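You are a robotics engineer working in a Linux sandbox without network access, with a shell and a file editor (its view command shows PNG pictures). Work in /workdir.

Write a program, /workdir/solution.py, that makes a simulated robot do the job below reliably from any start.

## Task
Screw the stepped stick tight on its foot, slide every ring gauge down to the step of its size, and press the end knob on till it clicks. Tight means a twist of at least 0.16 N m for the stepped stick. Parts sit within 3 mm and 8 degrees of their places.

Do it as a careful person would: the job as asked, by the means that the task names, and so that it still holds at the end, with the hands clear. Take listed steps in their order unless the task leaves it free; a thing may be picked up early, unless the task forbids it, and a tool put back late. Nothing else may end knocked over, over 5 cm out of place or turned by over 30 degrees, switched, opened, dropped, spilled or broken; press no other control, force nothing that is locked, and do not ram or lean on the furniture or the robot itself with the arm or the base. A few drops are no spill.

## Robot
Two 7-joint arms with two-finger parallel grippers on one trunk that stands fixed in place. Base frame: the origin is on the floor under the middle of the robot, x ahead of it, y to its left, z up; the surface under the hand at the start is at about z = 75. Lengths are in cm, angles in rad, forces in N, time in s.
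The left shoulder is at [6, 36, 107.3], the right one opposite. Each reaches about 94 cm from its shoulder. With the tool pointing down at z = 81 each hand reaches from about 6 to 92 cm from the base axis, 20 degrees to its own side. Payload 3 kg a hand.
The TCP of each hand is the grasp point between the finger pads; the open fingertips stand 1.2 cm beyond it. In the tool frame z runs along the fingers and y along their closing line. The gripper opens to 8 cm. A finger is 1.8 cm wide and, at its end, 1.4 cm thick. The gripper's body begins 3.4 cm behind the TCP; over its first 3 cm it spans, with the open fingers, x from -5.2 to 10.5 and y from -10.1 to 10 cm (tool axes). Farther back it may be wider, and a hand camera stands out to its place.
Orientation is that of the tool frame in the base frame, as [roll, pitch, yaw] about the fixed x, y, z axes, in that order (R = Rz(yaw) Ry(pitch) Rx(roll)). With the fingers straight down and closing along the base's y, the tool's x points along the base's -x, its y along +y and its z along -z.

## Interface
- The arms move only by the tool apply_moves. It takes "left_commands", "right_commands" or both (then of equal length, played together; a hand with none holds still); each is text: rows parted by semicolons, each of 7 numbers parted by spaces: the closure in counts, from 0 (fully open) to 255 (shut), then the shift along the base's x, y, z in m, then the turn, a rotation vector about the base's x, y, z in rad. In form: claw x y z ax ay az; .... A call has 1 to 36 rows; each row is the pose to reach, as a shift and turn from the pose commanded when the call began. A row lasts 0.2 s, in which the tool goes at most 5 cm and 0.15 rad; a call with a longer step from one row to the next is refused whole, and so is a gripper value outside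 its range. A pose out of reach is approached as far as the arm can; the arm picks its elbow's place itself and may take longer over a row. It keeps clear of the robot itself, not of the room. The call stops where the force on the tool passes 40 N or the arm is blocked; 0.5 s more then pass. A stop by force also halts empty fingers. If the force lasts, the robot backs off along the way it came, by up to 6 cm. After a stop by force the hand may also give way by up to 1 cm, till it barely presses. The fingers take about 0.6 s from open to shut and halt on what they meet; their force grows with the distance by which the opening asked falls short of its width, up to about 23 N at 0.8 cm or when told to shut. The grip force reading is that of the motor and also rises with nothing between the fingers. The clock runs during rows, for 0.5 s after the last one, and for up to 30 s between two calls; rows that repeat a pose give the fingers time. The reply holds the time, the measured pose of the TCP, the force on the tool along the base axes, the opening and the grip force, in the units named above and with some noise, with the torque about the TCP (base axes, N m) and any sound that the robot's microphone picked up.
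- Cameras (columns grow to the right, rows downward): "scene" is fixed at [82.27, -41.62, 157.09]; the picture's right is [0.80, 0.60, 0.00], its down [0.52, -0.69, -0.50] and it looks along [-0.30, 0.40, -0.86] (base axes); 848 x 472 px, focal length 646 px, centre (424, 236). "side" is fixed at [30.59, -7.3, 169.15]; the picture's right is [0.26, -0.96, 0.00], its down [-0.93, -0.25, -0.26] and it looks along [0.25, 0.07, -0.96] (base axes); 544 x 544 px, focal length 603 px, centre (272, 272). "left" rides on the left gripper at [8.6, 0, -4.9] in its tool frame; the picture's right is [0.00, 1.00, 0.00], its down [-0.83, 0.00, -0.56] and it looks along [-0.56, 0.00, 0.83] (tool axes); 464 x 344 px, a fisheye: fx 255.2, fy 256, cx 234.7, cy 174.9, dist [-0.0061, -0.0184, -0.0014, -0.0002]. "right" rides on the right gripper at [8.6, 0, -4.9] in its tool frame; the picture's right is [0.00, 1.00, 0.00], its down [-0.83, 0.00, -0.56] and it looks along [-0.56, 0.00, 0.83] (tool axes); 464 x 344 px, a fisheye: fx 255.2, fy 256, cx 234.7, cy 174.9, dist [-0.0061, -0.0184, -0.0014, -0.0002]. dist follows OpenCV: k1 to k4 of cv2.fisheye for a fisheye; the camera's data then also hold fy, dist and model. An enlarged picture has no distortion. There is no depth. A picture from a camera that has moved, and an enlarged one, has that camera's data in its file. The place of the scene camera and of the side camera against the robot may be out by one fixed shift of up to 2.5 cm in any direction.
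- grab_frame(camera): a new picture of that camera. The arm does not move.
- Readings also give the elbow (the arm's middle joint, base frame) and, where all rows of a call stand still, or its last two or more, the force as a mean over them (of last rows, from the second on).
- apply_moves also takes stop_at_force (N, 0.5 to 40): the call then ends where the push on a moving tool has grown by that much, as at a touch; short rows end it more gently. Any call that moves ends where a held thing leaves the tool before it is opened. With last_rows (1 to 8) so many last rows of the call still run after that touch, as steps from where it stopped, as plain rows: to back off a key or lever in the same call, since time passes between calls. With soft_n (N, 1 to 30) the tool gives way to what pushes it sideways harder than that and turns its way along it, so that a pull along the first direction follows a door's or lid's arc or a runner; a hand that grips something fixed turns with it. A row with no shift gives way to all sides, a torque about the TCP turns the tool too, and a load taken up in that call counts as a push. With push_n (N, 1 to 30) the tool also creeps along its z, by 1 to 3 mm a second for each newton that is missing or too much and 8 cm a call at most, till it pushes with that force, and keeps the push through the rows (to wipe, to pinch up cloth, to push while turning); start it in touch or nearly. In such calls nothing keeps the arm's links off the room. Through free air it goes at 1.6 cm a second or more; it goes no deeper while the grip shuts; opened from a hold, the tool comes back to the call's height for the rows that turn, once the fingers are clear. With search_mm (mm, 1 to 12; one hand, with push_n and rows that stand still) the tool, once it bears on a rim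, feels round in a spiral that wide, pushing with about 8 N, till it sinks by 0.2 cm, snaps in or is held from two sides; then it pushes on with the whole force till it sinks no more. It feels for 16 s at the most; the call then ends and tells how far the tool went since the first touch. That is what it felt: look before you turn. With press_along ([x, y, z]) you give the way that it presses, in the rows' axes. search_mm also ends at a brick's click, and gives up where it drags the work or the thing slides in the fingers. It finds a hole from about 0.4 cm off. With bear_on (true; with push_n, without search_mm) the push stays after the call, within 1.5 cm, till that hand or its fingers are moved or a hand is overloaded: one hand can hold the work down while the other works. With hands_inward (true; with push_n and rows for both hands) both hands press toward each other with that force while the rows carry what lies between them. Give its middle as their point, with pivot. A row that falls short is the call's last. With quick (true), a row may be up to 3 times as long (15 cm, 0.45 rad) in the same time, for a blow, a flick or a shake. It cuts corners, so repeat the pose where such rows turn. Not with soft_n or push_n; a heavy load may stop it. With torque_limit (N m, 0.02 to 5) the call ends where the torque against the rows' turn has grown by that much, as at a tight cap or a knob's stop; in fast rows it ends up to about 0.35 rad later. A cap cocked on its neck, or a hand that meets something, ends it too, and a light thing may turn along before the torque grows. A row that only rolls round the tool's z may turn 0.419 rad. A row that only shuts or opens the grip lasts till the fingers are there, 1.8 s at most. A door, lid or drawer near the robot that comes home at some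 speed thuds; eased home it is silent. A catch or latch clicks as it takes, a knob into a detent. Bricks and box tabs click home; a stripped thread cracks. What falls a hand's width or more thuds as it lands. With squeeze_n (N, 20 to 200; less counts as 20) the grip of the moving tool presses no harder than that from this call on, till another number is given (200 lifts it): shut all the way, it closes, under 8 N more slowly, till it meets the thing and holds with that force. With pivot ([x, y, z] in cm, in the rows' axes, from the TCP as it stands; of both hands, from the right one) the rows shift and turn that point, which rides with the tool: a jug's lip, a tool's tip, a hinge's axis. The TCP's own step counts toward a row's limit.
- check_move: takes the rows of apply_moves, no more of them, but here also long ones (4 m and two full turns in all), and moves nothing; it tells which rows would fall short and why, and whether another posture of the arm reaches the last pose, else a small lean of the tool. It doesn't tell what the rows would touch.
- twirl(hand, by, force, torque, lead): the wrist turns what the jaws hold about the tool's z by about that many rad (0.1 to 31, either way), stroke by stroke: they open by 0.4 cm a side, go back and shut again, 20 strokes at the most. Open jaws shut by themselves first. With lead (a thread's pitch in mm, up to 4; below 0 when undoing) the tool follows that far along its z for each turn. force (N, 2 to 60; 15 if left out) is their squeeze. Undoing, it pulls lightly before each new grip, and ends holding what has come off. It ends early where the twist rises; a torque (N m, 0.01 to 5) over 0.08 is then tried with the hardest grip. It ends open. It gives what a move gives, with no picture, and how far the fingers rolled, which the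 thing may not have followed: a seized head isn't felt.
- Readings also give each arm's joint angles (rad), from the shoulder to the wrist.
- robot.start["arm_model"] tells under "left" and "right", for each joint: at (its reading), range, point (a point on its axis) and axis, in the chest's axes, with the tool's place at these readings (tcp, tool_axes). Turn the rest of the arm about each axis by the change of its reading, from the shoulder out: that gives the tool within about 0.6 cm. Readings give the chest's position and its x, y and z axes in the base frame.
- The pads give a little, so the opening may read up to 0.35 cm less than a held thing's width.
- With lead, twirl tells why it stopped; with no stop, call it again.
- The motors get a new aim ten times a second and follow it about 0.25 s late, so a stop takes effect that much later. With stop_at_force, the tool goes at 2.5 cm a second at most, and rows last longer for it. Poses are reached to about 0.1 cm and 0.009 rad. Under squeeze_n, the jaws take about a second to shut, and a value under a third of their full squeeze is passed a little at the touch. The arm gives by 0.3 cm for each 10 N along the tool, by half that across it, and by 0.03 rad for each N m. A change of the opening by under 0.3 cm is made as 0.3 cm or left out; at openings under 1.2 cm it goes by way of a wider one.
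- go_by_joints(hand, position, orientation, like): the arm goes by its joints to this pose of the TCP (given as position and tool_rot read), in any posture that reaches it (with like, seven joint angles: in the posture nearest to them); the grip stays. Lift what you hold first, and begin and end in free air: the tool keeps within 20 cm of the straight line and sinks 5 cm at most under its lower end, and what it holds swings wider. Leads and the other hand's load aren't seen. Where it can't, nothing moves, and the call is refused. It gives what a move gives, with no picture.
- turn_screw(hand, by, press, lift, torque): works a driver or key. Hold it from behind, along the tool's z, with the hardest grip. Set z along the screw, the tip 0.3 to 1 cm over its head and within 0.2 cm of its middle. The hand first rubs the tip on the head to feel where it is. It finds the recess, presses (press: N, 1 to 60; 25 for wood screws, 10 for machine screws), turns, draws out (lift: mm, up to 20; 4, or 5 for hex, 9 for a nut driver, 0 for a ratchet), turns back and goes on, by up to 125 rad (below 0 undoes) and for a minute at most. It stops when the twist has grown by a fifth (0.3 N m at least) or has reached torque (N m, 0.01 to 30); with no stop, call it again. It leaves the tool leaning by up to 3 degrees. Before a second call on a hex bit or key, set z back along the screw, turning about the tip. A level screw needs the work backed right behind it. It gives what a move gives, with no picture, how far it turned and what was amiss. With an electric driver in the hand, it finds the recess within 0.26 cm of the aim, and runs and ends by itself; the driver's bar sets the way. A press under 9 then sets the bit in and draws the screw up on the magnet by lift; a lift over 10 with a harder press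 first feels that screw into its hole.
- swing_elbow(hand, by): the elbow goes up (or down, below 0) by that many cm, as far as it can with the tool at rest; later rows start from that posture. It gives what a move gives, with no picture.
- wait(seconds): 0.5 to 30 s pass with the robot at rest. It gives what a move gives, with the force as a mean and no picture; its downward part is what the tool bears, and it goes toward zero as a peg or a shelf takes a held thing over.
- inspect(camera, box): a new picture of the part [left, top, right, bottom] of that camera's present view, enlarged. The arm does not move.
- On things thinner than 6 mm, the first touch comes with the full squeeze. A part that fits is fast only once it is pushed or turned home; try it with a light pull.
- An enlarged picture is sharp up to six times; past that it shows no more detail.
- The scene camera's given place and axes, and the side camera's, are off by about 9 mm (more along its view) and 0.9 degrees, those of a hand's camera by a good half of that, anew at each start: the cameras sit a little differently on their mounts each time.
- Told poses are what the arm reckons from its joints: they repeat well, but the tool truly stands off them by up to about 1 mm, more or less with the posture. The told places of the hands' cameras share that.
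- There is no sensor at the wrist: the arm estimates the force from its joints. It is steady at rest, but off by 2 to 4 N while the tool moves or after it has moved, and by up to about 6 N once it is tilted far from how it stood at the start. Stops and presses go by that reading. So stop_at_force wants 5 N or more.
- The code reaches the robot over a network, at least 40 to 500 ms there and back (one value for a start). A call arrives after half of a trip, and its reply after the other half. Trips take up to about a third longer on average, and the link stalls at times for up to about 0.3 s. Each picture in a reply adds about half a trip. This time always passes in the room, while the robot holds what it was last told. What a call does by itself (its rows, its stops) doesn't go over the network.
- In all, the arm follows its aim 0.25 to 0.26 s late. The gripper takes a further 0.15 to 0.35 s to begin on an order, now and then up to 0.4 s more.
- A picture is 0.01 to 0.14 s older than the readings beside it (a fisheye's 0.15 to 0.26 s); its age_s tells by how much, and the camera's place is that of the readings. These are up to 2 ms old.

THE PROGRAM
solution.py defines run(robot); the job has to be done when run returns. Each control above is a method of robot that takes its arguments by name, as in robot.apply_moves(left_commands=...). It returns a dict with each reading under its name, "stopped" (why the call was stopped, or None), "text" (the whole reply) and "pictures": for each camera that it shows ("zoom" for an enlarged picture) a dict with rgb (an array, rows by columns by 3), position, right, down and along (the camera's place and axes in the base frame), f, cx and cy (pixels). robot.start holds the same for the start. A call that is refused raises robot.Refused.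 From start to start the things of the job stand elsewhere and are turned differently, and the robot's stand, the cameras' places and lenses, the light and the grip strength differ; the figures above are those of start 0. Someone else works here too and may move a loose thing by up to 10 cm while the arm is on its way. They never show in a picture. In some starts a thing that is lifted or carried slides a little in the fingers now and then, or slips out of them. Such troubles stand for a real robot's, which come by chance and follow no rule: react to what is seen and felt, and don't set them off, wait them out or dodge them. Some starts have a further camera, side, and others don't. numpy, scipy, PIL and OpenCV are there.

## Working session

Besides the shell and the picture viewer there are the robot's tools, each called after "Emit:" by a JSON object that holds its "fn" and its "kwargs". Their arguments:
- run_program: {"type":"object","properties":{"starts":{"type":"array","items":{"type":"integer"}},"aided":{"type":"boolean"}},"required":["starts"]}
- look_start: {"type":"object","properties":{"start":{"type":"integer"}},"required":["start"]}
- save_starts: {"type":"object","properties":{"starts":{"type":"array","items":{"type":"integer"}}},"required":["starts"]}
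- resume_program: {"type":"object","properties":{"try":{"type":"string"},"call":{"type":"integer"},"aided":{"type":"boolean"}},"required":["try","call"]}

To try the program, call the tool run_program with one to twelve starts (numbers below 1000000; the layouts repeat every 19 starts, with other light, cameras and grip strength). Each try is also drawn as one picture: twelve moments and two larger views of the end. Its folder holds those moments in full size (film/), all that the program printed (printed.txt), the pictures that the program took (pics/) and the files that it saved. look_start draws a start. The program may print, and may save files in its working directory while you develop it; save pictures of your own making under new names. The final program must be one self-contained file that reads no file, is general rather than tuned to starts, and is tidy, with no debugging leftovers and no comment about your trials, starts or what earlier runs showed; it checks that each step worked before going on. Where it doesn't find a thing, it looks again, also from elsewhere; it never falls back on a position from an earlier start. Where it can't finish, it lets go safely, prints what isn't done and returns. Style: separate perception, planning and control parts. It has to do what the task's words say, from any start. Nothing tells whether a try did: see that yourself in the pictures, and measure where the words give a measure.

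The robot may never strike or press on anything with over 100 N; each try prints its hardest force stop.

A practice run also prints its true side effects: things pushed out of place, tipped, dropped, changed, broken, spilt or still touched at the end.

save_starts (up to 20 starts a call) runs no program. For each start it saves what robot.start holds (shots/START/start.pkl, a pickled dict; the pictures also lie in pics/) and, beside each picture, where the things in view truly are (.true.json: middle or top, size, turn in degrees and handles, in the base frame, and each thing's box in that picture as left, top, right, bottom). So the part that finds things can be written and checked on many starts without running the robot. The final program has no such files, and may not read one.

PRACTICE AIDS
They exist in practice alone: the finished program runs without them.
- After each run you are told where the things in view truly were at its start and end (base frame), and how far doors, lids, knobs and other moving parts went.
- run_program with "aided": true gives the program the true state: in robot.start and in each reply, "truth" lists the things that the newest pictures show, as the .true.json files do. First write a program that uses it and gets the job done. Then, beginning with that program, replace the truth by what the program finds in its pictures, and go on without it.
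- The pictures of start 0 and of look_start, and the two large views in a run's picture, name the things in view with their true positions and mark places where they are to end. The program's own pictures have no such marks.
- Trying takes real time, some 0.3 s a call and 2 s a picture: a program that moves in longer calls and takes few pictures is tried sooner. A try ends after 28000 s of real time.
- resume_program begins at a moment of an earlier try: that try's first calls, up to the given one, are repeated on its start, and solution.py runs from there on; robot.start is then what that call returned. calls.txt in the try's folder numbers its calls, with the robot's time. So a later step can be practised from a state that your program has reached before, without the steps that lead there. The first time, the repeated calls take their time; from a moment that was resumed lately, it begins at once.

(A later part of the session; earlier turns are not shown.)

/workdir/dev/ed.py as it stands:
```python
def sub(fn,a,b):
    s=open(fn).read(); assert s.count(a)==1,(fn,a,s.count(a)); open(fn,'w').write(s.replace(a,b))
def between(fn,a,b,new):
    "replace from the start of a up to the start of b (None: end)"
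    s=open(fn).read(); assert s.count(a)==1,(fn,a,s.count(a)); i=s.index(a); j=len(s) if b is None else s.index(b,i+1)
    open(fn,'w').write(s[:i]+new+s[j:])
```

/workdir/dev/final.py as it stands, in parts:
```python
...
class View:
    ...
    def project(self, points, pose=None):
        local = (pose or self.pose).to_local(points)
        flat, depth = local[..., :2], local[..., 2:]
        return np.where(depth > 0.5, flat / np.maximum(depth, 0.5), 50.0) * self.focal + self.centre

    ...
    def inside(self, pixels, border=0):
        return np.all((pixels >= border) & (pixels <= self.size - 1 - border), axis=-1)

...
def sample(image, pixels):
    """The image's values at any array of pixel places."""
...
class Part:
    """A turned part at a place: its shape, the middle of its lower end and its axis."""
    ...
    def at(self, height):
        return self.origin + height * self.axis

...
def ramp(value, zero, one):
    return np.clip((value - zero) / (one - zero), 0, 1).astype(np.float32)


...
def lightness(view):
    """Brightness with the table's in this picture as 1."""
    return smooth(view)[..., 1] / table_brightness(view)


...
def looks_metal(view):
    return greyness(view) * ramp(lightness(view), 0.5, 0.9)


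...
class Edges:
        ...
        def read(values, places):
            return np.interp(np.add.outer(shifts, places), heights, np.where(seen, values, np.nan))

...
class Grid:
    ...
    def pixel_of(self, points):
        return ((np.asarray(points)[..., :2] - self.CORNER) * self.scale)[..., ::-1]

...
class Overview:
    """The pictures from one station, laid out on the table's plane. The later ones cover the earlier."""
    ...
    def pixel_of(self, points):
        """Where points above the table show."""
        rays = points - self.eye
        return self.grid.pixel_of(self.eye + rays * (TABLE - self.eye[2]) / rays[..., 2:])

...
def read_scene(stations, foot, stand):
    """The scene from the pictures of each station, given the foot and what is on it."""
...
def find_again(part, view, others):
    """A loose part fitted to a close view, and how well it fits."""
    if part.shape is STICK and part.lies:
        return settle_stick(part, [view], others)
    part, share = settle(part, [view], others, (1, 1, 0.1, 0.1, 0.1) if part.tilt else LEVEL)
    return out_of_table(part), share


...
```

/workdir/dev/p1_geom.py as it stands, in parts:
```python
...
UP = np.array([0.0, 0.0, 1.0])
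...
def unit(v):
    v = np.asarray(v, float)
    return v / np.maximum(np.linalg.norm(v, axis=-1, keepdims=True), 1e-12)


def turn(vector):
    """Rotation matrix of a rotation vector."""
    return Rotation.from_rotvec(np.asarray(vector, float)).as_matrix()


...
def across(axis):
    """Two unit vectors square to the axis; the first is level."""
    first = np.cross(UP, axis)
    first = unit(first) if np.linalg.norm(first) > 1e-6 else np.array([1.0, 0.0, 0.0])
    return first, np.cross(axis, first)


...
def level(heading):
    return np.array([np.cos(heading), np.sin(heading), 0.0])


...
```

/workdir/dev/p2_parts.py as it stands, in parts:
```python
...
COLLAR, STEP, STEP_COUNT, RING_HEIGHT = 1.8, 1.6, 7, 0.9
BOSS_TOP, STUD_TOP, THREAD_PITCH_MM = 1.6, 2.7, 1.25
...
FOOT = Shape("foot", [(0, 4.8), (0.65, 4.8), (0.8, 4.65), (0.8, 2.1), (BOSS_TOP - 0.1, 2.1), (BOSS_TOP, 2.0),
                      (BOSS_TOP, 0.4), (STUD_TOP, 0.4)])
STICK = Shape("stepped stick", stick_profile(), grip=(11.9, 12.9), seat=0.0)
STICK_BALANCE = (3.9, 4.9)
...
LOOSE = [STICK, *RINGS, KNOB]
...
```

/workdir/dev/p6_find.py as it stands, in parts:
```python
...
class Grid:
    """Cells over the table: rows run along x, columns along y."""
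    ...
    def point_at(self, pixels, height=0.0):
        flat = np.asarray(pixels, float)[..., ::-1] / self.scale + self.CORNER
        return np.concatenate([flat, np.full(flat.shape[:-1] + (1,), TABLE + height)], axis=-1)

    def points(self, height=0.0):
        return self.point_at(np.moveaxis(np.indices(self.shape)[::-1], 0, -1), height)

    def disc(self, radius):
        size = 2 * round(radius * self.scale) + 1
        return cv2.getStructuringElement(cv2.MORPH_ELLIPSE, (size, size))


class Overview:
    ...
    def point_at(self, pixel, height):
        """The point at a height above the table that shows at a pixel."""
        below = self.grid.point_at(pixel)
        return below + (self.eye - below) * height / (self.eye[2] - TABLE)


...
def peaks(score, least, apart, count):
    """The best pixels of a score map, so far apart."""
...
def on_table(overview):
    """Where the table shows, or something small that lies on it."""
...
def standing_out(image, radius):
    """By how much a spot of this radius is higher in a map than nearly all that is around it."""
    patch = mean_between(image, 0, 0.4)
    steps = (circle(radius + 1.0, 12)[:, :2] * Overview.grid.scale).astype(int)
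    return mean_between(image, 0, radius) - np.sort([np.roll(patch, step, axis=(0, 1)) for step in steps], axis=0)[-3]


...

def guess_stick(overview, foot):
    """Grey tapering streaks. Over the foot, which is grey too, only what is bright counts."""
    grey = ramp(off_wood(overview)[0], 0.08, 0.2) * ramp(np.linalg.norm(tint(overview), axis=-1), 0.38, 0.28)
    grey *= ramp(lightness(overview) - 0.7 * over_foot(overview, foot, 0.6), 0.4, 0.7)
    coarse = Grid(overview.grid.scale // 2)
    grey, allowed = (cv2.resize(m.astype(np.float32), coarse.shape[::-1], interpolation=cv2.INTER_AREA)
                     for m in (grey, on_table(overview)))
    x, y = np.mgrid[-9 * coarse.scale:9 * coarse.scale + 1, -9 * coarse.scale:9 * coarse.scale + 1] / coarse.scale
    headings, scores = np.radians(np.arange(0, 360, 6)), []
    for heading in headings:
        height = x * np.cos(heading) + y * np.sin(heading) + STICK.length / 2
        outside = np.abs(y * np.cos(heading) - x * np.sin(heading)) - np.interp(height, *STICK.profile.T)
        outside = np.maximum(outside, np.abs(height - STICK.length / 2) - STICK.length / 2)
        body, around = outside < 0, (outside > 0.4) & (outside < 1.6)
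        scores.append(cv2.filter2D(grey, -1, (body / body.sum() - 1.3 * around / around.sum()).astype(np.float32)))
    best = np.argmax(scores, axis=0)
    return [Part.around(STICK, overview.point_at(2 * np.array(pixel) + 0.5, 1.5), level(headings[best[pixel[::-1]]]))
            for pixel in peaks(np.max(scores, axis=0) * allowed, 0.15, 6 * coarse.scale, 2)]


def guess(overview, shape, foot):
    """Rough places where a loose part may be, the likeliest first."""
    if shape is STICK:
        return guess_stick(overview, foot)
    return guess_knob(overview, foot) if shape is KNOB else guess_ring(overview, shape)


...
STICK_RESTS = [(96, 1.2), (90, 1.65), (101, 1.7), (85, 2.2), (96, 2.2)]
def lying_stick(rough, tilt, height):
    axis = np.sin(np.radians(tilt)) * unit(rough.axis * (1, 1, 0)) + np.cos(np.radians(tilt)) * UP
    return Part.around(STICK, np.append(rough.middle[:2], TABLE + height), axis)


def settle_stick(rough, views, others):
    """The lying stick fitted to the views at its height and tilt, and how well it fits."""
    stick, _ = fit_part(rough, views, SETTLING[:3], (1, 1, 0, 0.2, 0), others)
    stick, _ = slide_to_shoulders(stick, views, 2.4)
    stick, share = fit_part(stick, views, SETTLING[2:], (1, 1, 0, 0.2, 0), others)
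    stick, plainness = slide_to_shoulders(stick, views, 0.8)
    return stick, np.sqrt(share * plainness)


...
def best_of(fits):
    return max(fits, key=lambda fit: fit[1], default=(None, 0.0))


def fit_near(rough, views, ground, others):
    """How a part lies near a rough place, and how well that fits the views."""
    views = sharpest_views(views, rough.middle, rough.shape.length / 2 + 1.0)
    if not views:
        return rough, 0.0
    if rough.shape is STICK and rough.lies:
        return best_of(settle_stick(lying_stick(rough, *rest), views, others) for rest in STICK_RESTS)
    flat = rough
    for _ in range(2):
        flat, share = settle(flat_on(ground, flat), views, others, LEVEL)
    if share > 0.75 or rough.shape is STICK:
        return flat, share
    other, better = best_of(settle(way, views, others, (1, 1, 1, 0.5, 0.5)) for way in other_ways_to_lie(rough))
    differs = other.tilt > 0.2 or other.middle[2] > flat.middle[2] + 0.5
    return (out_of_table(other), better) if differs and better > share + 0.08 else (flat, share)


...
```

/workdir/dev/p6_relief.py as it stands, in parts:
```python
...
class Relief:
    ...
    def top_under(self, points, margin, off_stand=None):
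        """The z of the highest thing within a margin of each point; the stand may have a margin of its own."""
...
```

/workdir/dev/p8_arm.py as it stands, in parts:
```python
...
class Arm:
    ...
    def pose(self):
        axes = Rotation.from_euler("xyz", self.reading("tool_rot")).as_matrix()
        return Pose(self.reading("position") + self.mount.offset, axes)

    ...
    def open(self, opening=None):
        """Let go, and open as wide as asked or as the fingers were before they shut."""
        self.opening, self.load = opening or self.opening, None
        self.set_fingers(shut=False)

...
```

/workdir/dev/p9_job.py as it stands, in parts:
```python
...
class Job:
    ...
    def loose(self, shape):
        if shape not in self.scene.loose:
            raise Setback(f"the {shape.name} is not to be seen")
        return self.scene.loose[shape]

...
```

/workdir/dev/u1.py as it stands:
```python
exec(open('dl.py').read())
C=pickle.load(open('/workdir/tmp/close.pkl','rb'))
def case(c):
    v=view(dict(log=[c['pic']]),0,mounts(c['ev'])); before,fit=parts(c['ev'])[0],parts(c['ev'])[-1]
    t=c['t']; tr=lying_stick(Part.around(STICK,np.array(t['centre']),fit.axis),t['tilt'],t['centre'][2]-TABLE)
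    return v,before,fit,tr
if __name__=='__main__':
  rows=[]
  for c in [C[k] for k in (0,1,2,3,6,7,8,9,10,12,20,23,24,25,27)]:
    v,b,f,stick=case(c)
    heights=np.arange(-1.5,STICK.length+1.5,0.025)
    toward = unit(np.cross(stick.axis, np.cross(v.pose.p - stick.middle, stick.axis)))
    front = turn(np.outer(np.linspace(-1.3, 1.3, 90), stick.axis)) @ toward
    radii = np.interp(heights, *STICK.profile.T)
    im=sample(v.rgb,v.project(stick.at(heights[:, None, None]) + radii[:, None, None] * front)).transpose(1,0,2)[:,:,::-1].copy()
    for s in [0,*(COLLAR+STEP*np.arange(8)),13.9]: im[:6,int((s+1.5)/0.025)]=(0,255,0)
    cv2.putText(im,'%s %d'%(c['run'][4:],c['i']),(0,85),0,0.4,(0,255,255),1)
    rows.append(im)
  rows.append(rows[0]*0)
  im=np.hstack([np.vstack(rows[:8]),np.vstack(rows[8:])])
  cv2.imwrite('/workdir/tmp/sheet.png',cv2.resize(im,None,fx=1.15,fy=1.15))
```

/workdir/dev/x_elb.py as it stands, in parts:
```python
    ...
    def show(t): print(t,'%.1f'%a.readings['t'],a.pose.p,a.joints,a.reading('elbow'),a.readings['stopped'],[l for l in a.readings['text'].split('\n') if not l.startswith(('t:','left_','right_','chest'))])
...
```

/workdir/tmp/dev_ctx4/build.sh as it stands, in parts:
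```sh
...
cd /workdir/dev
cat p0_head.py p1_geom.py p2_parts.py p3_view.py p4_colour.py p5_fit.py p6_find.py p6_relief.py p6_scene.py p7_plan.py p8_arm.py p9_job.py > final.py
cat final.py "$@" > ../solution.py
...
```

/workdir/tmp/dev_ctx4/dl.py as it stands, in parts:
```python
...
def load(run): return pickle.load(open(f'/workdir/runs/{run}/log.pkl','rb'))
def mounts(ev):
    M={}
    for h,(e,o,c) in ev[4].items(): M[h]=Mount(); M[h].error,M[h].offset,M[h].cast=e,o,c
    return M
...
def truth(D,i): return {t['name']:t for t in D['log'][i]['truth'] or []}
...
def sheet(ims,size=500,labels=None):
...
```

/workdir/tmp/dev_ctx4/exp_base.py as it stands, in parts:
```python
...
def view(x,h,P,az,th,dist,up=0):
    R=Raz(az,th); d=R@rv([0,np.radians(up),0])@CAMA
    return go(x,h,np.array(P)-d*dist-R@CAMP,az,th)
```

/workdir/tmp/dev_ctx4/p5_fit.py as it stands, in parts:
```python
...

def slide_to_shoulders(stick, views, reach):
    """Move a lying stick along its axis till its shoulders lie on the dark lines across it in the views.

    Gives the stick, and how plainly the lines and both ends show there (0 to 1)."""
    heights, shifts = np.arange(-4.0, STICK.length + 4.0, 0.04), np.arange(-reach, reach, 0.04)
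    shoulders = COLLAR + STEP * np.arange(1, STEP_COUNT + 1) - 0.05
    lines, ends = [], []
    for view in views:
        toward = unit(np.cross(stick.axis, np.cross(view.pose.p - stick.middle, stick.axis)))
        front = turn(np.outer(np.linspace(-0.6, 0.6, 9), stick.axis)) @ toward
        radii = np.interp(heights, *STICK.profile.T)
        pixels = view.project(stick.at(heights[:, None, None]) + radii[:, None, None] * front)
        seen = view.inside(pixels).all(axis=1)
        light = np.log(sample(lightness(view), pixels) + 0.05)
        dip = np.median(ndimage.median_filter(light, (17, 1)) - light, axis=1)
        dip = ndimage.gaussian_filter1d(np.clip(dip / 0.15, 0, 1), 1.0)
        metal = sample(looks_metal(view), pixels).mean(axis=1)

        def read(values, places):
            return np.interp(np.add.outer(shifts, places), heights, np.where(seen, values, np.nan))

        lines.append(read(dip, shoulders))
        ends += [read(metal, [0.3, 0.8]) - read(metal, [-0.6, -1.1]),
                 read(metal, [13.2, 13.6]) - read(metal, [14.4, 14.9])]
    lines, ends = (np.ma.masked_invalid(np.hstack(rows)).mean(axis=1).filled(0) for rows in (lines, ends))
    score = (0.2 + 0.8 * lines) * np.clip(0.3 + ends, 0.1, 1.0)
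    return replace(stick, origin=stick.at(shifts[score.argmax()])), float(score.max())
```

View /workdir/tmp/sheet.png

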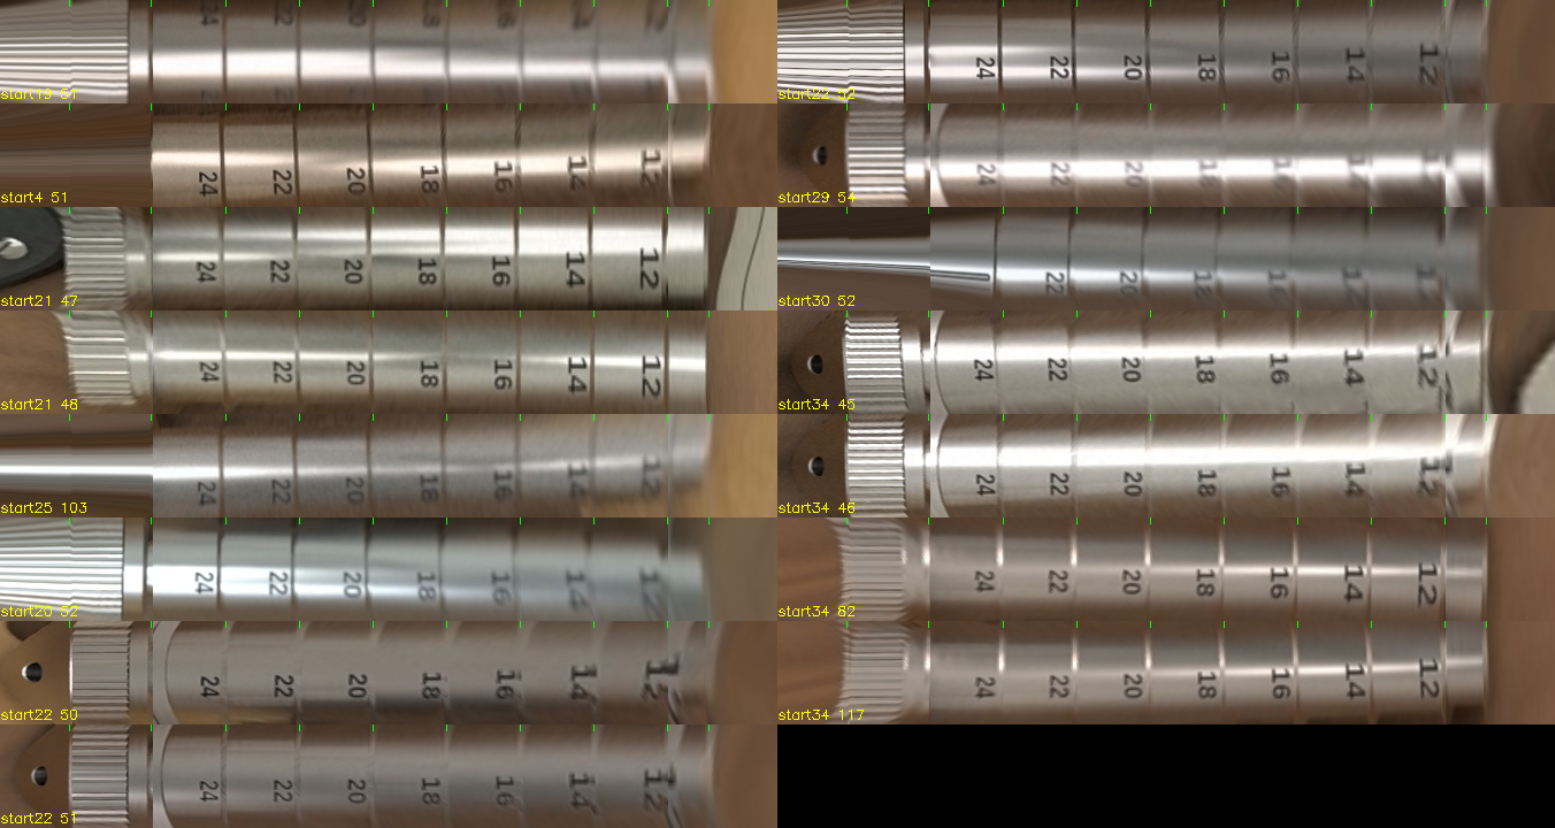

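```bash
cd /workdir/dev; head -c 1500 ../all.txt; echo; grep -i "stepped" ../all.txt | cut -c1-200; cat > u2.py <<'E'
exec(open('u1.py').read().split("if __name__")[0])
def marks(stick, view, heights):
    toward = unit(np.cross(stick.axis, np.cross(view.pose.p - stick.middle, stick.axis)))
    front = turn(np.outer(np.linspace(-1.1, 1.1, 31), stick.axis)) @ toward
    radii = np.interp(heights, *STICK.profile.T)
    pixels = view.project(stick.at(heights[:, None, None]) + radii[:, None, None] * front)
    light = np.log(sample(lightness(view), pixels) + 0.05)
    line = np.quantile(np.abs(light - ndimage.median_filter(light, (9, 1))), 0.45, axis=1)
    dark = np.sort(ndimage.grey_closing(light, (15, 1)) - light, axis=1)
    ink = dark[:, -8:].mean(axis=1) - dark[:, 12]
    return ndimage.gaussian_filter1d(np.clip(line/0.1,0,1),1.0), ndimage.uniform_filter1d(np.clip(ink/0.25,0,1),9), view.inside(pixels).all(axis=1)
for c in C:
    v,b,f,stick=case(c)
    heights, shifts = np.arange(-4.0, STICK.length + 4.0, 0.04), np.arange(-0.8, 0.8, 0.04)
    sh=COLLAR + STEP * np.arange(1, STEP_COUNT + 1)
    line,ink,seen=marks(stick,v,heights)
    rd=lambda val,pl: np.nanmean(np.interp(np.add.outer(shifts, pl), heights, np.where(seen, val, np.nan)),axis=1)
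    L,I=rd(line,sh-0.05),rd(ink,sh-0.36)
    S=L+I
    print(c['run'],c['i'],'line %+.2f %.2f/%.2f  ink %+.2f %.2f/%.2f  both %+.2f %.2f'%(shifts[L.argmax()],L.max(),np.median(L),shifts[I.argmax()],I.max(),np.median(I),shifts[S.argmax()],S.max()))
E
python3 u2.py
```

```text
== 0 [66.15, 12.83, 102.3] [56.74, -40.39, 101.08] [-0.01, -0.01, 107.31] ['scene', 'right', 'left', 'side'] [ 82.27 -41.62 157.09] 646.0 (472, 848, 3) (344, 464, 3) 255.2
    blue ring gauge [50.5, -13.8, 75.4] [3.0, 3.0, 0.9] -95.0 0 [75.0, 75.9]
    orange ring gauge [49.8, 3.5, 75.4] [2.8, 2.8, 0.9] -21.0 0 [75.0, 75.9]
    green ring gauge [73.9, -21.5, 75.4] [2.6, 2.6, 0.9] -85.0 0 [75.0, 75.9]
    purple ring gauge [59.6, 3.8, 75.4] [2.4, 2.4, 0.9] -52.0 0 [75.0, 75.9]
    yellow ring gauge [74.7, -12.7, 75.4] [2.2, 2.2, 0.9] 111.0 0 [75.0, 75.9]
    red ring gauge [67.7, 1.1, 76.0] [2.0, 2.0, 0.9] -16.0 46 [74.8, 77.2]
    teal ring gauge [57.2, -5.3, 75.4] [1.8, 1.8, 0.9] 13.0 0 [75.0, 75.9]
    stepped stick [67.3, 21.9, 76.6] [3.4, 3.4, 13.9] 115.0 91 [74.2, 79.1]
    end knob [72.0, 8.5, 75.9] [1.9, 1.9, 1.9] 79.0 0 [75.0, 76.9]
    stick board [60.7, 15.8, 76.0] [8.0, 14.0, 2.0] -90.0 0 [75.0, 77.0]
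    crucible [64.6, 33.3, 76.8] [6.3, 4.8, 3.7] -80.0 0 [75.0, 78.7]
    gauge board [63.5, -20.5, 75.8] [16.0, 16.0, 1.6] -90.0 0 [75.0, 76.6]
    gauge leaflet [87.9, -4.7, 88.3] [42.0, 19.3, 26.5] -89.0 0 [75.0, 101.5]
    crucible carriage [55.0, 33.0, 75.9] [4.8, 4.8, 1.8] -93.0 0 [75.0, 76.8]
    plaster flask [64.5, 42.0, 78.3] [5.5, 5.0, 5.0] -90.0 1 [75.8, 80.9]
    flask chock [64.5, 42.0, 76.2] [4.4, 5.2, 2.4] -90.0 0 [75.0, 77.4]
== 1 [57.11, 26.38, 102.0] [48.55, -21.61, 105.57] [-0.01, 0.0, 107.3] ['scene', 'right', 'left', 'side'] [ 72.5   66.79 133.54]
    stepped stick [67.3, 21.9, 76.6] [3.4, 3.4, 13.9] 115.0 91 [74.2, 79.1]
    stepped stick [62.1, 12.2, 76.2] [3.4, 3.4, 13.9] -85.0 96 [73.5, 78.9]
    stepped stick [72.0, 3.5, 76.2] [3.4, 3.4, 13.9] 97.0 96 [73.6, 78.8]
    stepped stick [69.2, 14.0, 76.7] [3.4, 3.4, 13.9] -29.0 101 [73.5, 79.9]
    stepped stick [53.0, 5.0, 76.2] [3.4, 3.4, 13.9] 111.0 96 [73.6, 78.7]
    stepped stick [53.5, 17.0, 76.7] [3.4, 3.4, 13.9] -44.0 90 [75.0, 78.4]
    stepped stick [57.6, 30.3, 76.6] [3.4, 3.4, 13.9] -77.0 91 [74.8, 78.4]
    stepped stick [68.2, 28.4, 76.7] [3.4, 3.4, 13.9] 151.0 89 [74.7, 78.7]
    stepped stick [60.3, 16.0, 76.2] [3.4, 3.4, 13.9] 49.0 96 [73.1, 79.2]
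    stepped stick [68.1, 30.3, 76.7] [3.4, 3.4, 13.9] 102.0 101 [73.5, 79.9]
    stepped stick [68.3, 20.3, 76.2] [3.4, 3.4, 13.9] -167.0 96 [73.7, 78.6]
    stepped stick [43.9, 25.7, 76.7] [3.4, 3.4, 13.9] 170.0 101 [73.5, 79.9]
    stepped stick [58.5, -9.0, 76.2] [3.4, 3.4, 13.9] 39.0 96 [73.6, 78.8]
    stepped stick [76.3, 14.3, 76.2] [3.4, 3.4, 13.9] -134.0 96 [73.2, 79.1]
    stepped stick [79.5, 4.6, 76.7] [3.4, 3.4, 13.9] -20.0 90 [74.9, 78.5]
    stepped stick [78.2, -3.9, 76.2] [3.4, 3.4, 13.9] 147.0 96 [73.2, 79.1]
    stepped stick [50.0, 11.0, 76.2] [3.4, 3.4, 13.9] 138.0 96 [73.5, 78.9]
    stepped stick [59.7, 2.0, 76.2] [3.4, 3.4, 13.9] 110.0 96 [73.1, 79.2]
    stepped stick [74.0, -7.7, 77.2] [3.4, 3.4, 13.9] -38.0 85 [74.4, 80.1]
023_start19 51 line +0.04 0.50/0.01  ink +0.04 0.62/0.19  both +0.04 1.12
023_start4 51 line -0.04 0.59/0.03  ink +0.00 0.85/0.24  both +0.00 1.43
024_start21 47 line -0.04 0.77/0.02  ink -0.08 0.95/0.27  both -0.04 1.71
024_start21 48 line +0.00 0.56/0.03  ink +0.00 0.87/0.25  both +0.00 1.43
024_start21 49 line -0.04 0.59/0.02  ink -0.04 0.90/0.24  both -0.04 1.49
024_start21 86 line -0.04 0.72/0.02  ink -0.12 0.95/0.28  both -0.08 1.63
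024_start25 103 line -0.04 0.56/0.03  ink -0.04 0.52/0.18  both -0.04 1.08
027_start20 52 line -0.08 0.51/0.01  ink -0.08 0.59/0.20  both -0.08 1.10
027_start22 50 line +0.08 0.08/0.01  ink +0.04 0.89/0.14  both +0.04 0.97
027_start22 51 line +0.04 0.16/0.01  ink +0.00 0.65/0.12  both +0.00 0.80
027_start22 52 line +0.00 0.57/0.01  ink +0.00 0.80/0.19  both +0.00 1.37
027_start22 53 line -0.04 0.62/0.02  ink -0.04 0.81/0.18  both -0.04 1.42
027_start29 54 line +0.04 0.11/0.01  ink +0.00 0.66/0.14  both +0.04 0.76
027_start29 92 line +0.04 0.11/0.01  ink +0.04 0.61/0.13  both +0.04 0.72
027_start29 129 line +0.04 0.10/0.01  ink +0.04 0.63/0.14  both +0.04 0.74
027_start29 167 line -0.08 0.13/0.01  ink -0.04 0.61/0.15  both -0.04 0.74
027_start29 204 line +0.04 0.11/0.01  ink +0.04 0.66/0.16  both +0.04 0.77
027_start29 242 line +0.04 0.11/0.01  ink +0.00 0.65/0.14  both +0.04 0.76
027_start29 280 line -0.04 0.10/0.01  ink +0.00 0.55/0.14  both -0.04 0.65
027_start29 318 line +0.04 0.10/0.01  ink +0.00 0.64/0.15  both +0.04 0.74
027_start30 52 line -0.08 0.38/0.01  ink +0.16 0.52/0.20  both -0.08 0.87
027_start30 90 line -0.12 0.43/0.01  ink +0.16 0.57/0.22  both -0.12 0.88
027_start30 128 line +0.00 0.46/0.01  ink +0.00 0.59/0.19  both +0.00 1.05
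027_start34 45 line -0.04 0.20/0.02  ink -0.04 0.96/0.25  both -0.04 1.16
027_start34 46 line +0.04 0.12/0.01  ink +0.00 0.88/0.18  both +0.00 1.00
027_start34 82 line +0.00 0.54/0.01  ink -0.04 0.95/0.17  both +0.00 1.44
027_start34 83 line +0.00 0.46/0.01  ink -0.04 0.95/0.15  both +0.00 1.38
027_start34 117 line +0.00 0.40/0.01  ink +0.00 0.94/0.16  both +0.00 1.34
027_start34 118 line +0.00 0.41/0.02  ink -0.04 0.96/0.18  both -0.04 1.35
```

```bash
cd /workdir/dev; python3 - <<'E'
from ed import *
between('p5_fit.py','def slide_to_shoulders',None,'''def marks_along(stick, view, heights):
    """At each height of a lying stick: how much it shows a line right across, a printed number, and metal."""
    toward = unit(np.cross(stick.axis, np.cross(view.pose.p - stick.middle, stick.axis)))
    front = turn(np.outer(np.linspace(-1.1, 1.1, 31), stick.axis)) @ toward
    radii = np.interp(heights, *STICK.profile.T)
    pixels = view.project(stick.at(heights[:, None, None]) + radii[:, None, None] * front)
    light = np.log(sample(lightness(view), pixels) + 0.05)
    line = np.quantile(np.abs(light - ndimage.median_filter(light, (9, 1))), 0.45, axis=1)
    dark = np.sort(ndimage.grey_closing(light, (15, 1)) - light, axis=1)
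    marks = (ndimage.gaussian_filter1d(ramp(line, 0, 0.1), 1.0),
             ndimage.uniform_filter1d(ramp(dark[:, -8:].mean(axis=1) - dark[:, 12], 0, 0.25), 9),
             sample(looks_metal(view), pixels[:, 7:-7]).mean(axis=1))
    return np.where(view.inside(pixels).all(axis=1), marks, np.nan)


def slide_to_shoulders(stick, views, reach):
    """Move a lying stick along its axis till its shoulders and the numbers under them lie where the views show them.

    Gives the stick, and how plainly these and both ends show there (0 to 1)."""
    heights, shifts = np.arange(-4.0, STICK.length + 4.0, 0.04), np.arange(-reach, reach, 0.04)
    shoulders = COLLAR + STEP * np.arange(1, STEP_COUNT + 1)

    def read(values, places):
        return np.interp(np.add.outer(shifts, places), heights, values)

    steps, ends = [], []
    for view in views:
        line, number, metal = marks_along(stick, view, heights)
        steps.append(read(line, shoulders - 0.05) + read(number, shoulders - 0.36) - read(number, shoulders - 1.1))
        ends += [read(metal, [0.3, 0.8]) - read(metal, [-0.6, -1.1]),
                 read(metal, [13.2, 13.6]) - read(metal, [14.4, 14.9])]
    steps, ends = (np.ma.masked_invalid(np.hstack(rows)).mean(axis=1).filled(0) for rows in (steps, ends))
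    score = np.clip(0.1 + 0.7 * steps, 0.05, None) * np.clip(0.3 + ends, 0.1, 1.0)
    return replace(stick, origin=stick.at(shifts[score.argmax()])), float(score.max())
''')
E
cat > u3.py <<'E'
exec(open('u1.py').read().split("if __name__")[0])
rng=np.random.default_rng(0)
for c in C:
    v,b,f,tr=case(c)
    s,sh=find_again(b,v,[]); d=s.middle-tr.middle
    out=[]
    for k in range(5):
        a=rng.uniform(0,6.3); m=level(a)*rng.uniform(2,6) if k<3 else tr.axis*(1,1,0)*rng.choice([-1,1])*rng.uniform(2,6)
        q,fs=find_again(replace(tr,origin=tr.origin+m),v,[]); out.append('%.2f%s'%(fs,'*' if np.linalg.norm(q.middle-tr.middle)<0.5 else ''))
    print(c['run'],c['i'],'%.2f along %+.2f side %+.2f z %+.2f'%(sh,d@unit(tr.axis*(1,1,0)),d@across(tr.axis)[0],d[2]),out)
E
python3 u3.py; python3 t_loc.py "[STICK]"
```

```text
023_start19 51 0.59 along +0.04 side -0.01 z +0.05 ['0.17', '0.58*', '0.00', '0.14', '0.13']
023_start4 51 0.63 along -0.00 side +0.03 z -0.05 ['0.00', '0.00', '0.00', '0.27', '0.70*']
024_start21 47 0.62 along -0.08 side +0.07 z -0.07 ['0.29', '0.31', '0.07', '0.15', '0.46*']
024_start21 48 0.59 along -0.01 side +0.13 z -0.01 ['0.28', '0.15', '0.00', '0.15', '0.15']
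024_start21 49 0.68 along -0.09 side +0.14 z -0.03 ['0.00', '0.16', '0.06', '0.26', '0.30']
024_start21 86 0.70 along -0.11 side +0.08 z +0.00 ['0.00', '0.68*', '0.07', '0.14', '0.29']
024_start25 103 0.54 along -0.01 side +0.08 z +0.05 ['0.00', '0.54*', '0.00', '0.33', '0.14']
027_start20 52 0.50 along -0.07 side -0.21 z -0.09 ['0.19', '0.00', '0.00', '0.24', '0.25']
027_start22 50 0.44 along +0.20 side +0.04 z -0.19 ['0.00', '0.00', '0.00', '0.40*', '0.10']
027_start22 51 0.51 along +0.07 side +0.01 z -0.07 ['0.00', '0.00', '0.00', '0.10', '0.24']
027_start22 52 0.55 along -0.01 side -0.04 z -0.10 ['0.57*', '0.58*', '0.00', '0.33', '0.40']
027_start22 53 0.53 along -0.03 side -0.13 z -0.13 ['0.00', '0.18', '0.00', '0.35', '0.32']
027_start29 54 0.40 along +0.05 side -0.00 z -0.02 ['0.00', '0.00', '0.00', '0.11', '0.14']
027_start29 92 0.39 along +0.06 side -0.02 z -0.03 ['0.00', '0.20', '0.00', '0.18', '0.14']
027_start29 129 0.40 along +0.03 side -0.03 z -0.02 ['0.00', '0.22', '0.00', '0.19', '0.14']
027_start29 167 0.27 along -0.51 side -0.08 z +0.61 ['0.00', '0.00', '0.14', '0.40*', '0.18']
027_start29 204 0.40 along +0.04 side -0.01 z -0.03 ['0.00', '0.00', '0.00', '0.12', '0.11']
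027_start29 242 0.38 along +0.04 side -0.04 z -0.03 ['0.00', '0.16', '0.15', '0.11', '0.09']
027_start29 280 0.30 along +0.21 side -0.10 z +0.52 ['0.12', '0.04', '0.00', '0.09', '0.10']
027_start29 318 0.28 along -0.43 side -0.08 z +0.55 ['0.00', '0.50*', '0.00', '0.14', '0.16']
027_start30 52 0.43 along -0.09 side -0.10 z -0.02 ['0.00', '0.38*', '0.00', '0.20', '0.23']
027_start30 90 0.44 along -0.12 side +0.09 z +0.01 ['0.00', '0.00', '0.21', '0.09', '0.19']
027_start30 128 0.56 along +0.16 side +0.02 z -0.56 ['0.00', '0.00', '0.00', '0.15', '0.08']
027_start34 45 0.60 along -0.04 side -0.04 z -0.02 ['0.03', '0.00', '0.07', '0.18', '0.15']
027_start34 46 0.44 along +0.05 side -0.03 z -0.08 ['0.00', '0.00', '0.00', '0.23', '0.13']
027_start34 82 0.64 along -0.06 side +0.01 z -0.04 ['0.00', '0.00', '0.00', '0.23', '0.16']
027_start34 83 0.53 along -0.03 side +0.13 z +0.02 ['0.00', '0.00', '0.00', '0.24', '0.61*']
027_start34 117 0.67 along -0.07 side -0.10 z -0.07 ['0.00', '0.06', '0.09', '0.09', '0.09']
027_start34 118 0.57 along -0.06 side -0.03 z -0.00 ['0.00', '0.16', '0.16', '0.12', '0.59*']
 1 |ste 0.55 0.05 -0.06 96/96 5.6s
 2 |ste 0.58 0.04 +0.00 96/96 5.5s
 3 |ste 0.61 0.03 -0.02 101/101 F0.13 5.1s
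 4 |ste 0.56 0.06 +0.00 96/96 5.0s
 5 |ste 0.53 0.27 -0.05 90/90 5.3s
 6 |ste 0.56 0.14 +0.05 90/91 F0.14 5.1s
 7 |ste 0.64 0.07 -0.05 90/89 5.3s
 8 |ste 0.54 0.13 +0.00 96/96 5.5s
 9 |ste 0.48 0.09 -0.07 101/101 4.7s
10 |ste 0.69 0.05 +0.00 96/96 4.6s
11 |ste 0.47 0.10 +0.02 101/101 F0.14 5.1s
13 |ste 0.60 0.08 -0.07 96/96 5.0s
14 |ste 0.71 0.03 -0.05 90/90 F0.16 5.4s
15 |ste 0.64 0.05 -0.00 96/96 5.0s
18 |ste 0.73 0.02 +0.09 85/85 5.2s
19 |ste 0.51 0.08 +0.53 96/91!! 4.3s
```

```bash
cd /workdir/dev; python3 - <<'E'
exec(open('dl.py').read())
D=load('027_start34')
ims=[];lab=[]
evs=[e for e in D['ev'] if e[0]=='read_scene']
print([e[1] for e in evs])
P=np.array([52.8,-5.8,80])
for a,ev in zip(evs[2:5],evs[3:6]):
    M=mounts(ev)
    V={}
    for i in range(a[1],ev[1]):
        if D['log'][i]['tag']=='photograph': V.setdefault(D['log'][i]['cam'],[]).append(view(D,i,M))
    for h,vs in V.items():
        o=Overview(vs[:5]); u=o.pixel_of(P).astype(int)
        ims.append(np.clip(o.rgb[u[1]-120:u[1]+120,u[0]-120:u[0]+120,::-1],0,255).astype(np.uint8)); lab.append(h+' ov')
        v=max((v for v in vs[:5] if v.inside(v.project(P),30)),key=lambda v:v.focal); u=v.project(P).astype(int)
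        ims.append(np.pad(v.rgb,((100,100),(100,100),(0,0)))[u[1]:u[1]+200,u[0]:u[0]+200,::-1].copy()); lab.append(h)
print(truth(D,evs[3][1]-1).get('stepped stick'))
sheet(ims,370,lab)
E
```

```text
[45, 82, 117, 157, 193, 226, 264, 300]
{'name': 'stepped stick', 'centre': [52.8, -5.8, 81.9], 'size': [3.4, 3.4, 13.9], 'yaw': -172.0, 'tilt': 0, 'foot_top_z': [75.0, 88.9]}
```

View /workdir/tmp/sheet.png

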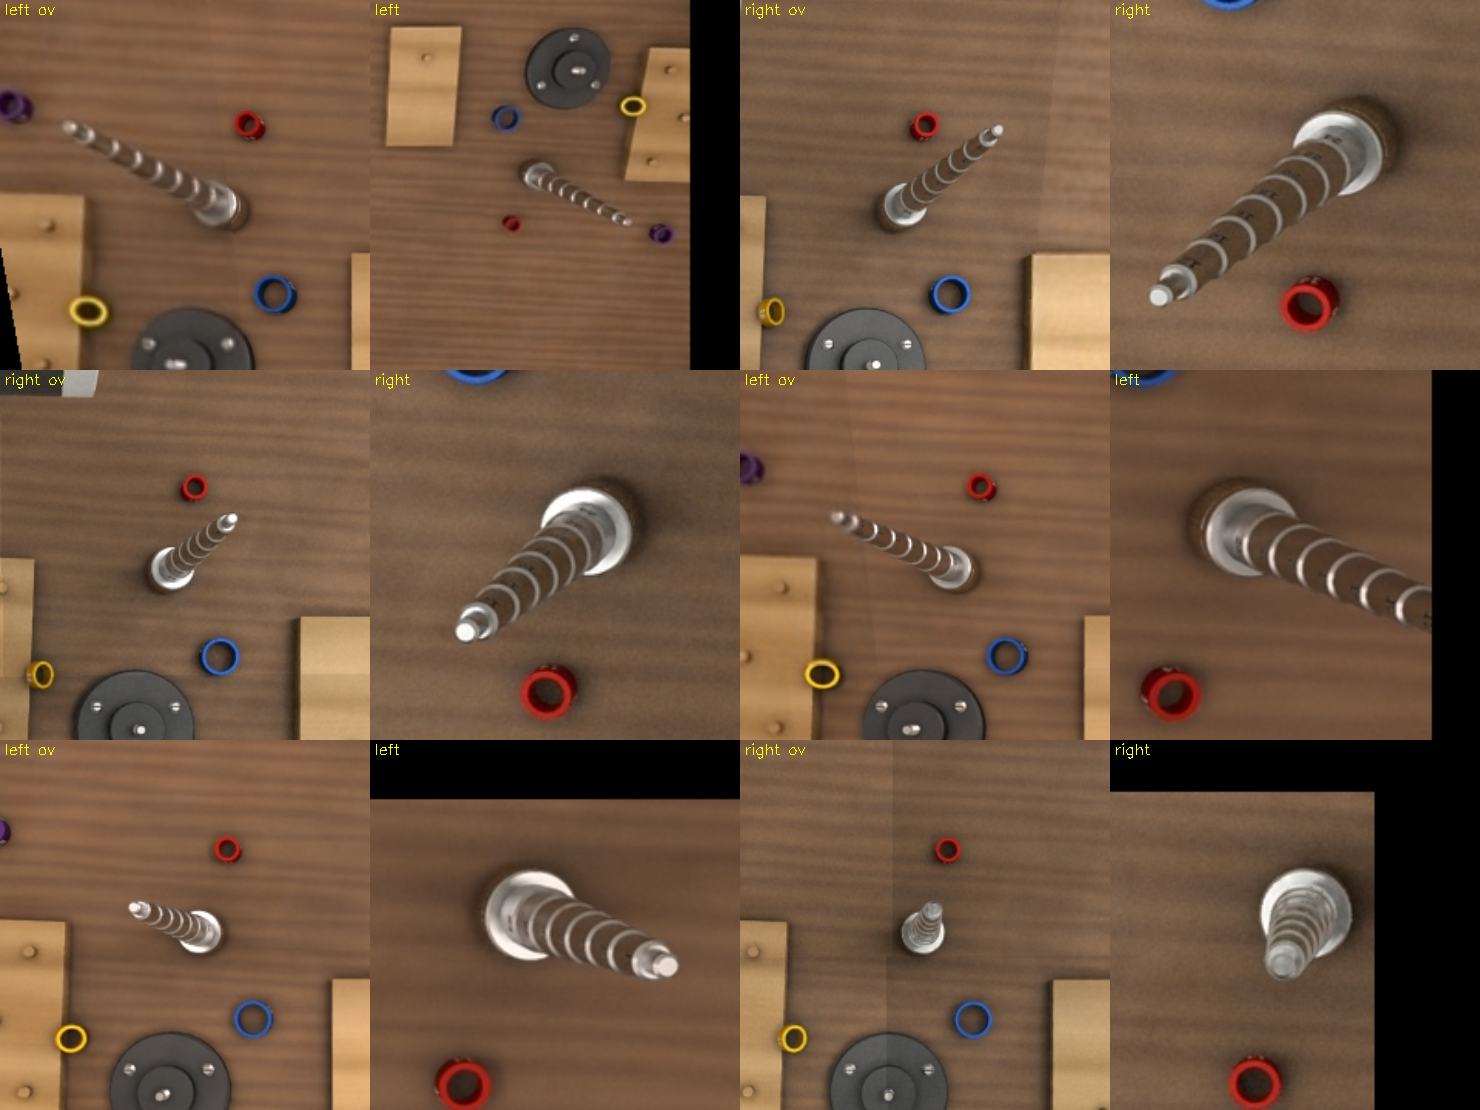

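```bash
cd /workdir/dev; python3 - <<'E'
from ed import *
sub('p6_find.py','def guess_stick(overview, foot):','def guess_lying_stick(overview, foot):')
sub('p6_find.py','def guess(overview, shape, foot):','''def guess_standing_stick(overview):
    """The bright top of the collar, with the bright tip where it would show."""
    grid, metal = Grid(4), looks_metal(overview)
    collar, tip = (sample(cv2.dilate(np.maximum(standing_out(metal, radius), 0), overview.grid.disc(leeway)),
                          overview.pixel_of(grid.points(height)))
                   for radius, leeway, height in ((1.6, 0.0, COLLAR), (0.7, 0.8, 13.4)))
    allowed = sample(on_table(overview).astype(np.float32), overview.pixel_of(grid.points()))
    return [Part(STICK, grid.point_at(pixel), UP) for pixel in peaks(collar * tip * allowed, 0.08, 3 * grid.scale, 1)]


def guess(overview, shape, foot):''')
sub('p6_find.py','return guess_stick(overview, foot)','return guess_lying_stick(overview, foot) + guess_standing_stick(overview)')
sub('p6_find.py','def settle_stick(','''def is_borne(stick, ground):
    """Whether a lying stick just touches the known ground on both sides of its point of balance."""
    heights = np.linspace(0.1, STICK.length - 0.1, 60)
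    line = stick.at(heights[:, None])
    gaps = line[:, 2] - np.interp(heights, *STICK.profile.T) - ground.top_under(line, 0.0)
    return all(abs(gaps[side].min()) < 0.3 for side in (heights < STICK_BALANCE[0], heights > STICK_BALANCE[1]))


def settle_stick(''')
sub('p6_find.py','''        return best_of(settle_stick(lying_stick(rough, *rest), views, others) for rest in STICK_RESTS)
''','''        fits = [settle_stick(lying_stick(rough, *rest), views, others) for rest in STICK_RESTS]
        return best_of((stick, share if is_borne(stick, ground) else 0.8 * share) for stick, share in fits)
''')
E
cat > t_sv.py <<'E'
# re-run all surveys of logged runs
exec(open('dl.py').read())
from multiprocessing import Pool
import resource
def surveys(run):
    D=load(run); last=0
    for ev in D['ev']:
        if ev[0]!='read_scene': continue
        M=mounts(ev); V={}; T={}
        for i in range(last,ev[1]):
            if D['log'][i]['tag']=='photograph': V.setdefault(D['log'][i]['cam'],[]).append(view(D,i,M)); T.update(truth(D,i))
        last=ev[1]
        yield ev[1],[(vs[:5],vs[5:]) for vs in V.values()],T,D
def foot_of(run):
    import re
    m=re.search(r'foot \[(.*?)\]',open(f'/workdir/runs/{run}/printed.txt').read()); return Part(FOOT,np.array(m.group(1).split(),float),UP)
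def one(run):
    out=[]; foot=foot_of(run); g=globals(); loc=g['locate']; S={}
    def spy(roughs,*a):
        r=loc(roughs,*a)
        if r[0]: S[r[0].shape]=r[1]
        return r
    g['locate']=spy
    for k,(i,st,T,D) in enumerate(surveys(run)):
        if k>=MAX: break
        t=time.time(); on=[]
        for s in LOOSE:
            if s.name in T and np.linalg.norm(np.array(T[s.name]['centre'][:2])-foot.origin[:2])<0.5: on.append(Part(s,foot.at(BOSS_TOP+s.seat),UP))
        sc=read_scene(st,foot,on); line=f'{run} p{i} '
        for s in LOOSE[len(on):]:
            if s not in sc.loose: line+=f'|{s.name[:4]} MISSING {S.get(s,0):.2f}'; continue
            p=sc.loose[s]; tr=T.get(s.name)
            if not tr: continue
            d=p.middle-tr['centre']; tl=np.degrees(p.tilt); tt=tr['tilt']
            if s.bore: tl=min(tl,180-tl); tt=min(tt,180-tt)
            bad=np.abs(d).max()>0.25 or abs(tl-tt)>(5 if s.bore else 3)
            if bad or s is STICK or S[s]<0.5: line+=f'|{s.name[:4]} {S[s]:.2f} {np.linalg.norm(d[:2]):.2f} {d[2]:+.2f} {tl:.0f}/{tt}'+'!!'*int(bad)
        out.append(line+' %.0fs %dMB'%(time.time()-t,resource.getrusage(0).ru_maxrss/1024))
    g['locate']=loc
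    return '\n'.join(out)
if __name__=='__main__':
    MAX=int(sys.argv[1])
    for o in Pool(2,maxtasksperchild=1).imap(one,sys.argv[2:]): print(o,flush=True)
E
python3 t_sv.py 8 027_start34 027_start29 027_start30
```

```text
027_start34 p45 |step 0.69 0.12 -0.01 96/96 14s 671MB
027_start34 p82 |step 0.48 0.16 -0.01 96/96 13s 689MB
027_start34 p117 |step 0.62 0.18 -0.05 96/96|red  0.79 0.12 +0.28 15/0!! 11s 689MB
027_start34 p157 |step 0.55 0.19 +0.05 0/0 16s 691MB
027_start34 p193 |step 0.54 0.14 +0.05 0/0|teal 0.90 0.17 +0.24 13/0!! 14s 695MB
027_start34 p226 |step 0.36 0.12 +0.05 0/0 10s 695MB
027_start34 p264 |step 0.57 0.19 +0.05 0/0 14s 698MB
027_start34 p300 |step 0.51 0.12 +0.05 0/0|teal 0.90 0.17 +0.24 13/0!! 14s 698MB
027_start29 p50 |step 0.57 0.09 +0.00 96/96 16s 672MB
027_start29 p92 |step 0.56 0.07 +0.00 96/96|blue 0.45 0.12 +0.05 0/0|yell 0.70 0.10 +0.27 13/0!! 13s 686MB
027_start29 p129 |step 0.63 0.05 -0.00 96/96 12s 686MB
027_start29 p167 |step 0.51 0.12 -0.02 96/96|red  0.70 0.10 +0.34 19/0!! 15s 718MB
027_start29 p204 |step 0.52 0.07 -0.01 96/96|blue 0.45 0.13 +0.05 0/0|yell 0.69 0.11 +0.28 14/0!!|teal 0.50 0.10 +0.05 0/0 14s 718MB
027_start29 p242 |step 0.58 0.06 -0.01 96/96 13s 718MB
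027_start29 p280 |step 0.50 0.11 -0.02 96/96 14s 718MB
027_start29 p318 |step 0.49 0.07 +0.00 96/96|yell 0.70 0.11 +0.29 14/0!! 13s 718MB
027_start30 p50 |step 0.40 0.10 -0.02 101/101|end  0.50 0.14 +0.05 0/98!! 12s 670MB
027_start30 p90 |step 0.46 0.14 +0.01 101/101|end  0.58 0.10 +0.11 92/98!! 11s 670MB
027_start30 p128 |step 0.53 0.35 -0.51 96/101!! 11s 672MB
027_start30 p177 |end  0.60 0.13 +0.14 94/98!! 7s 678MB
```

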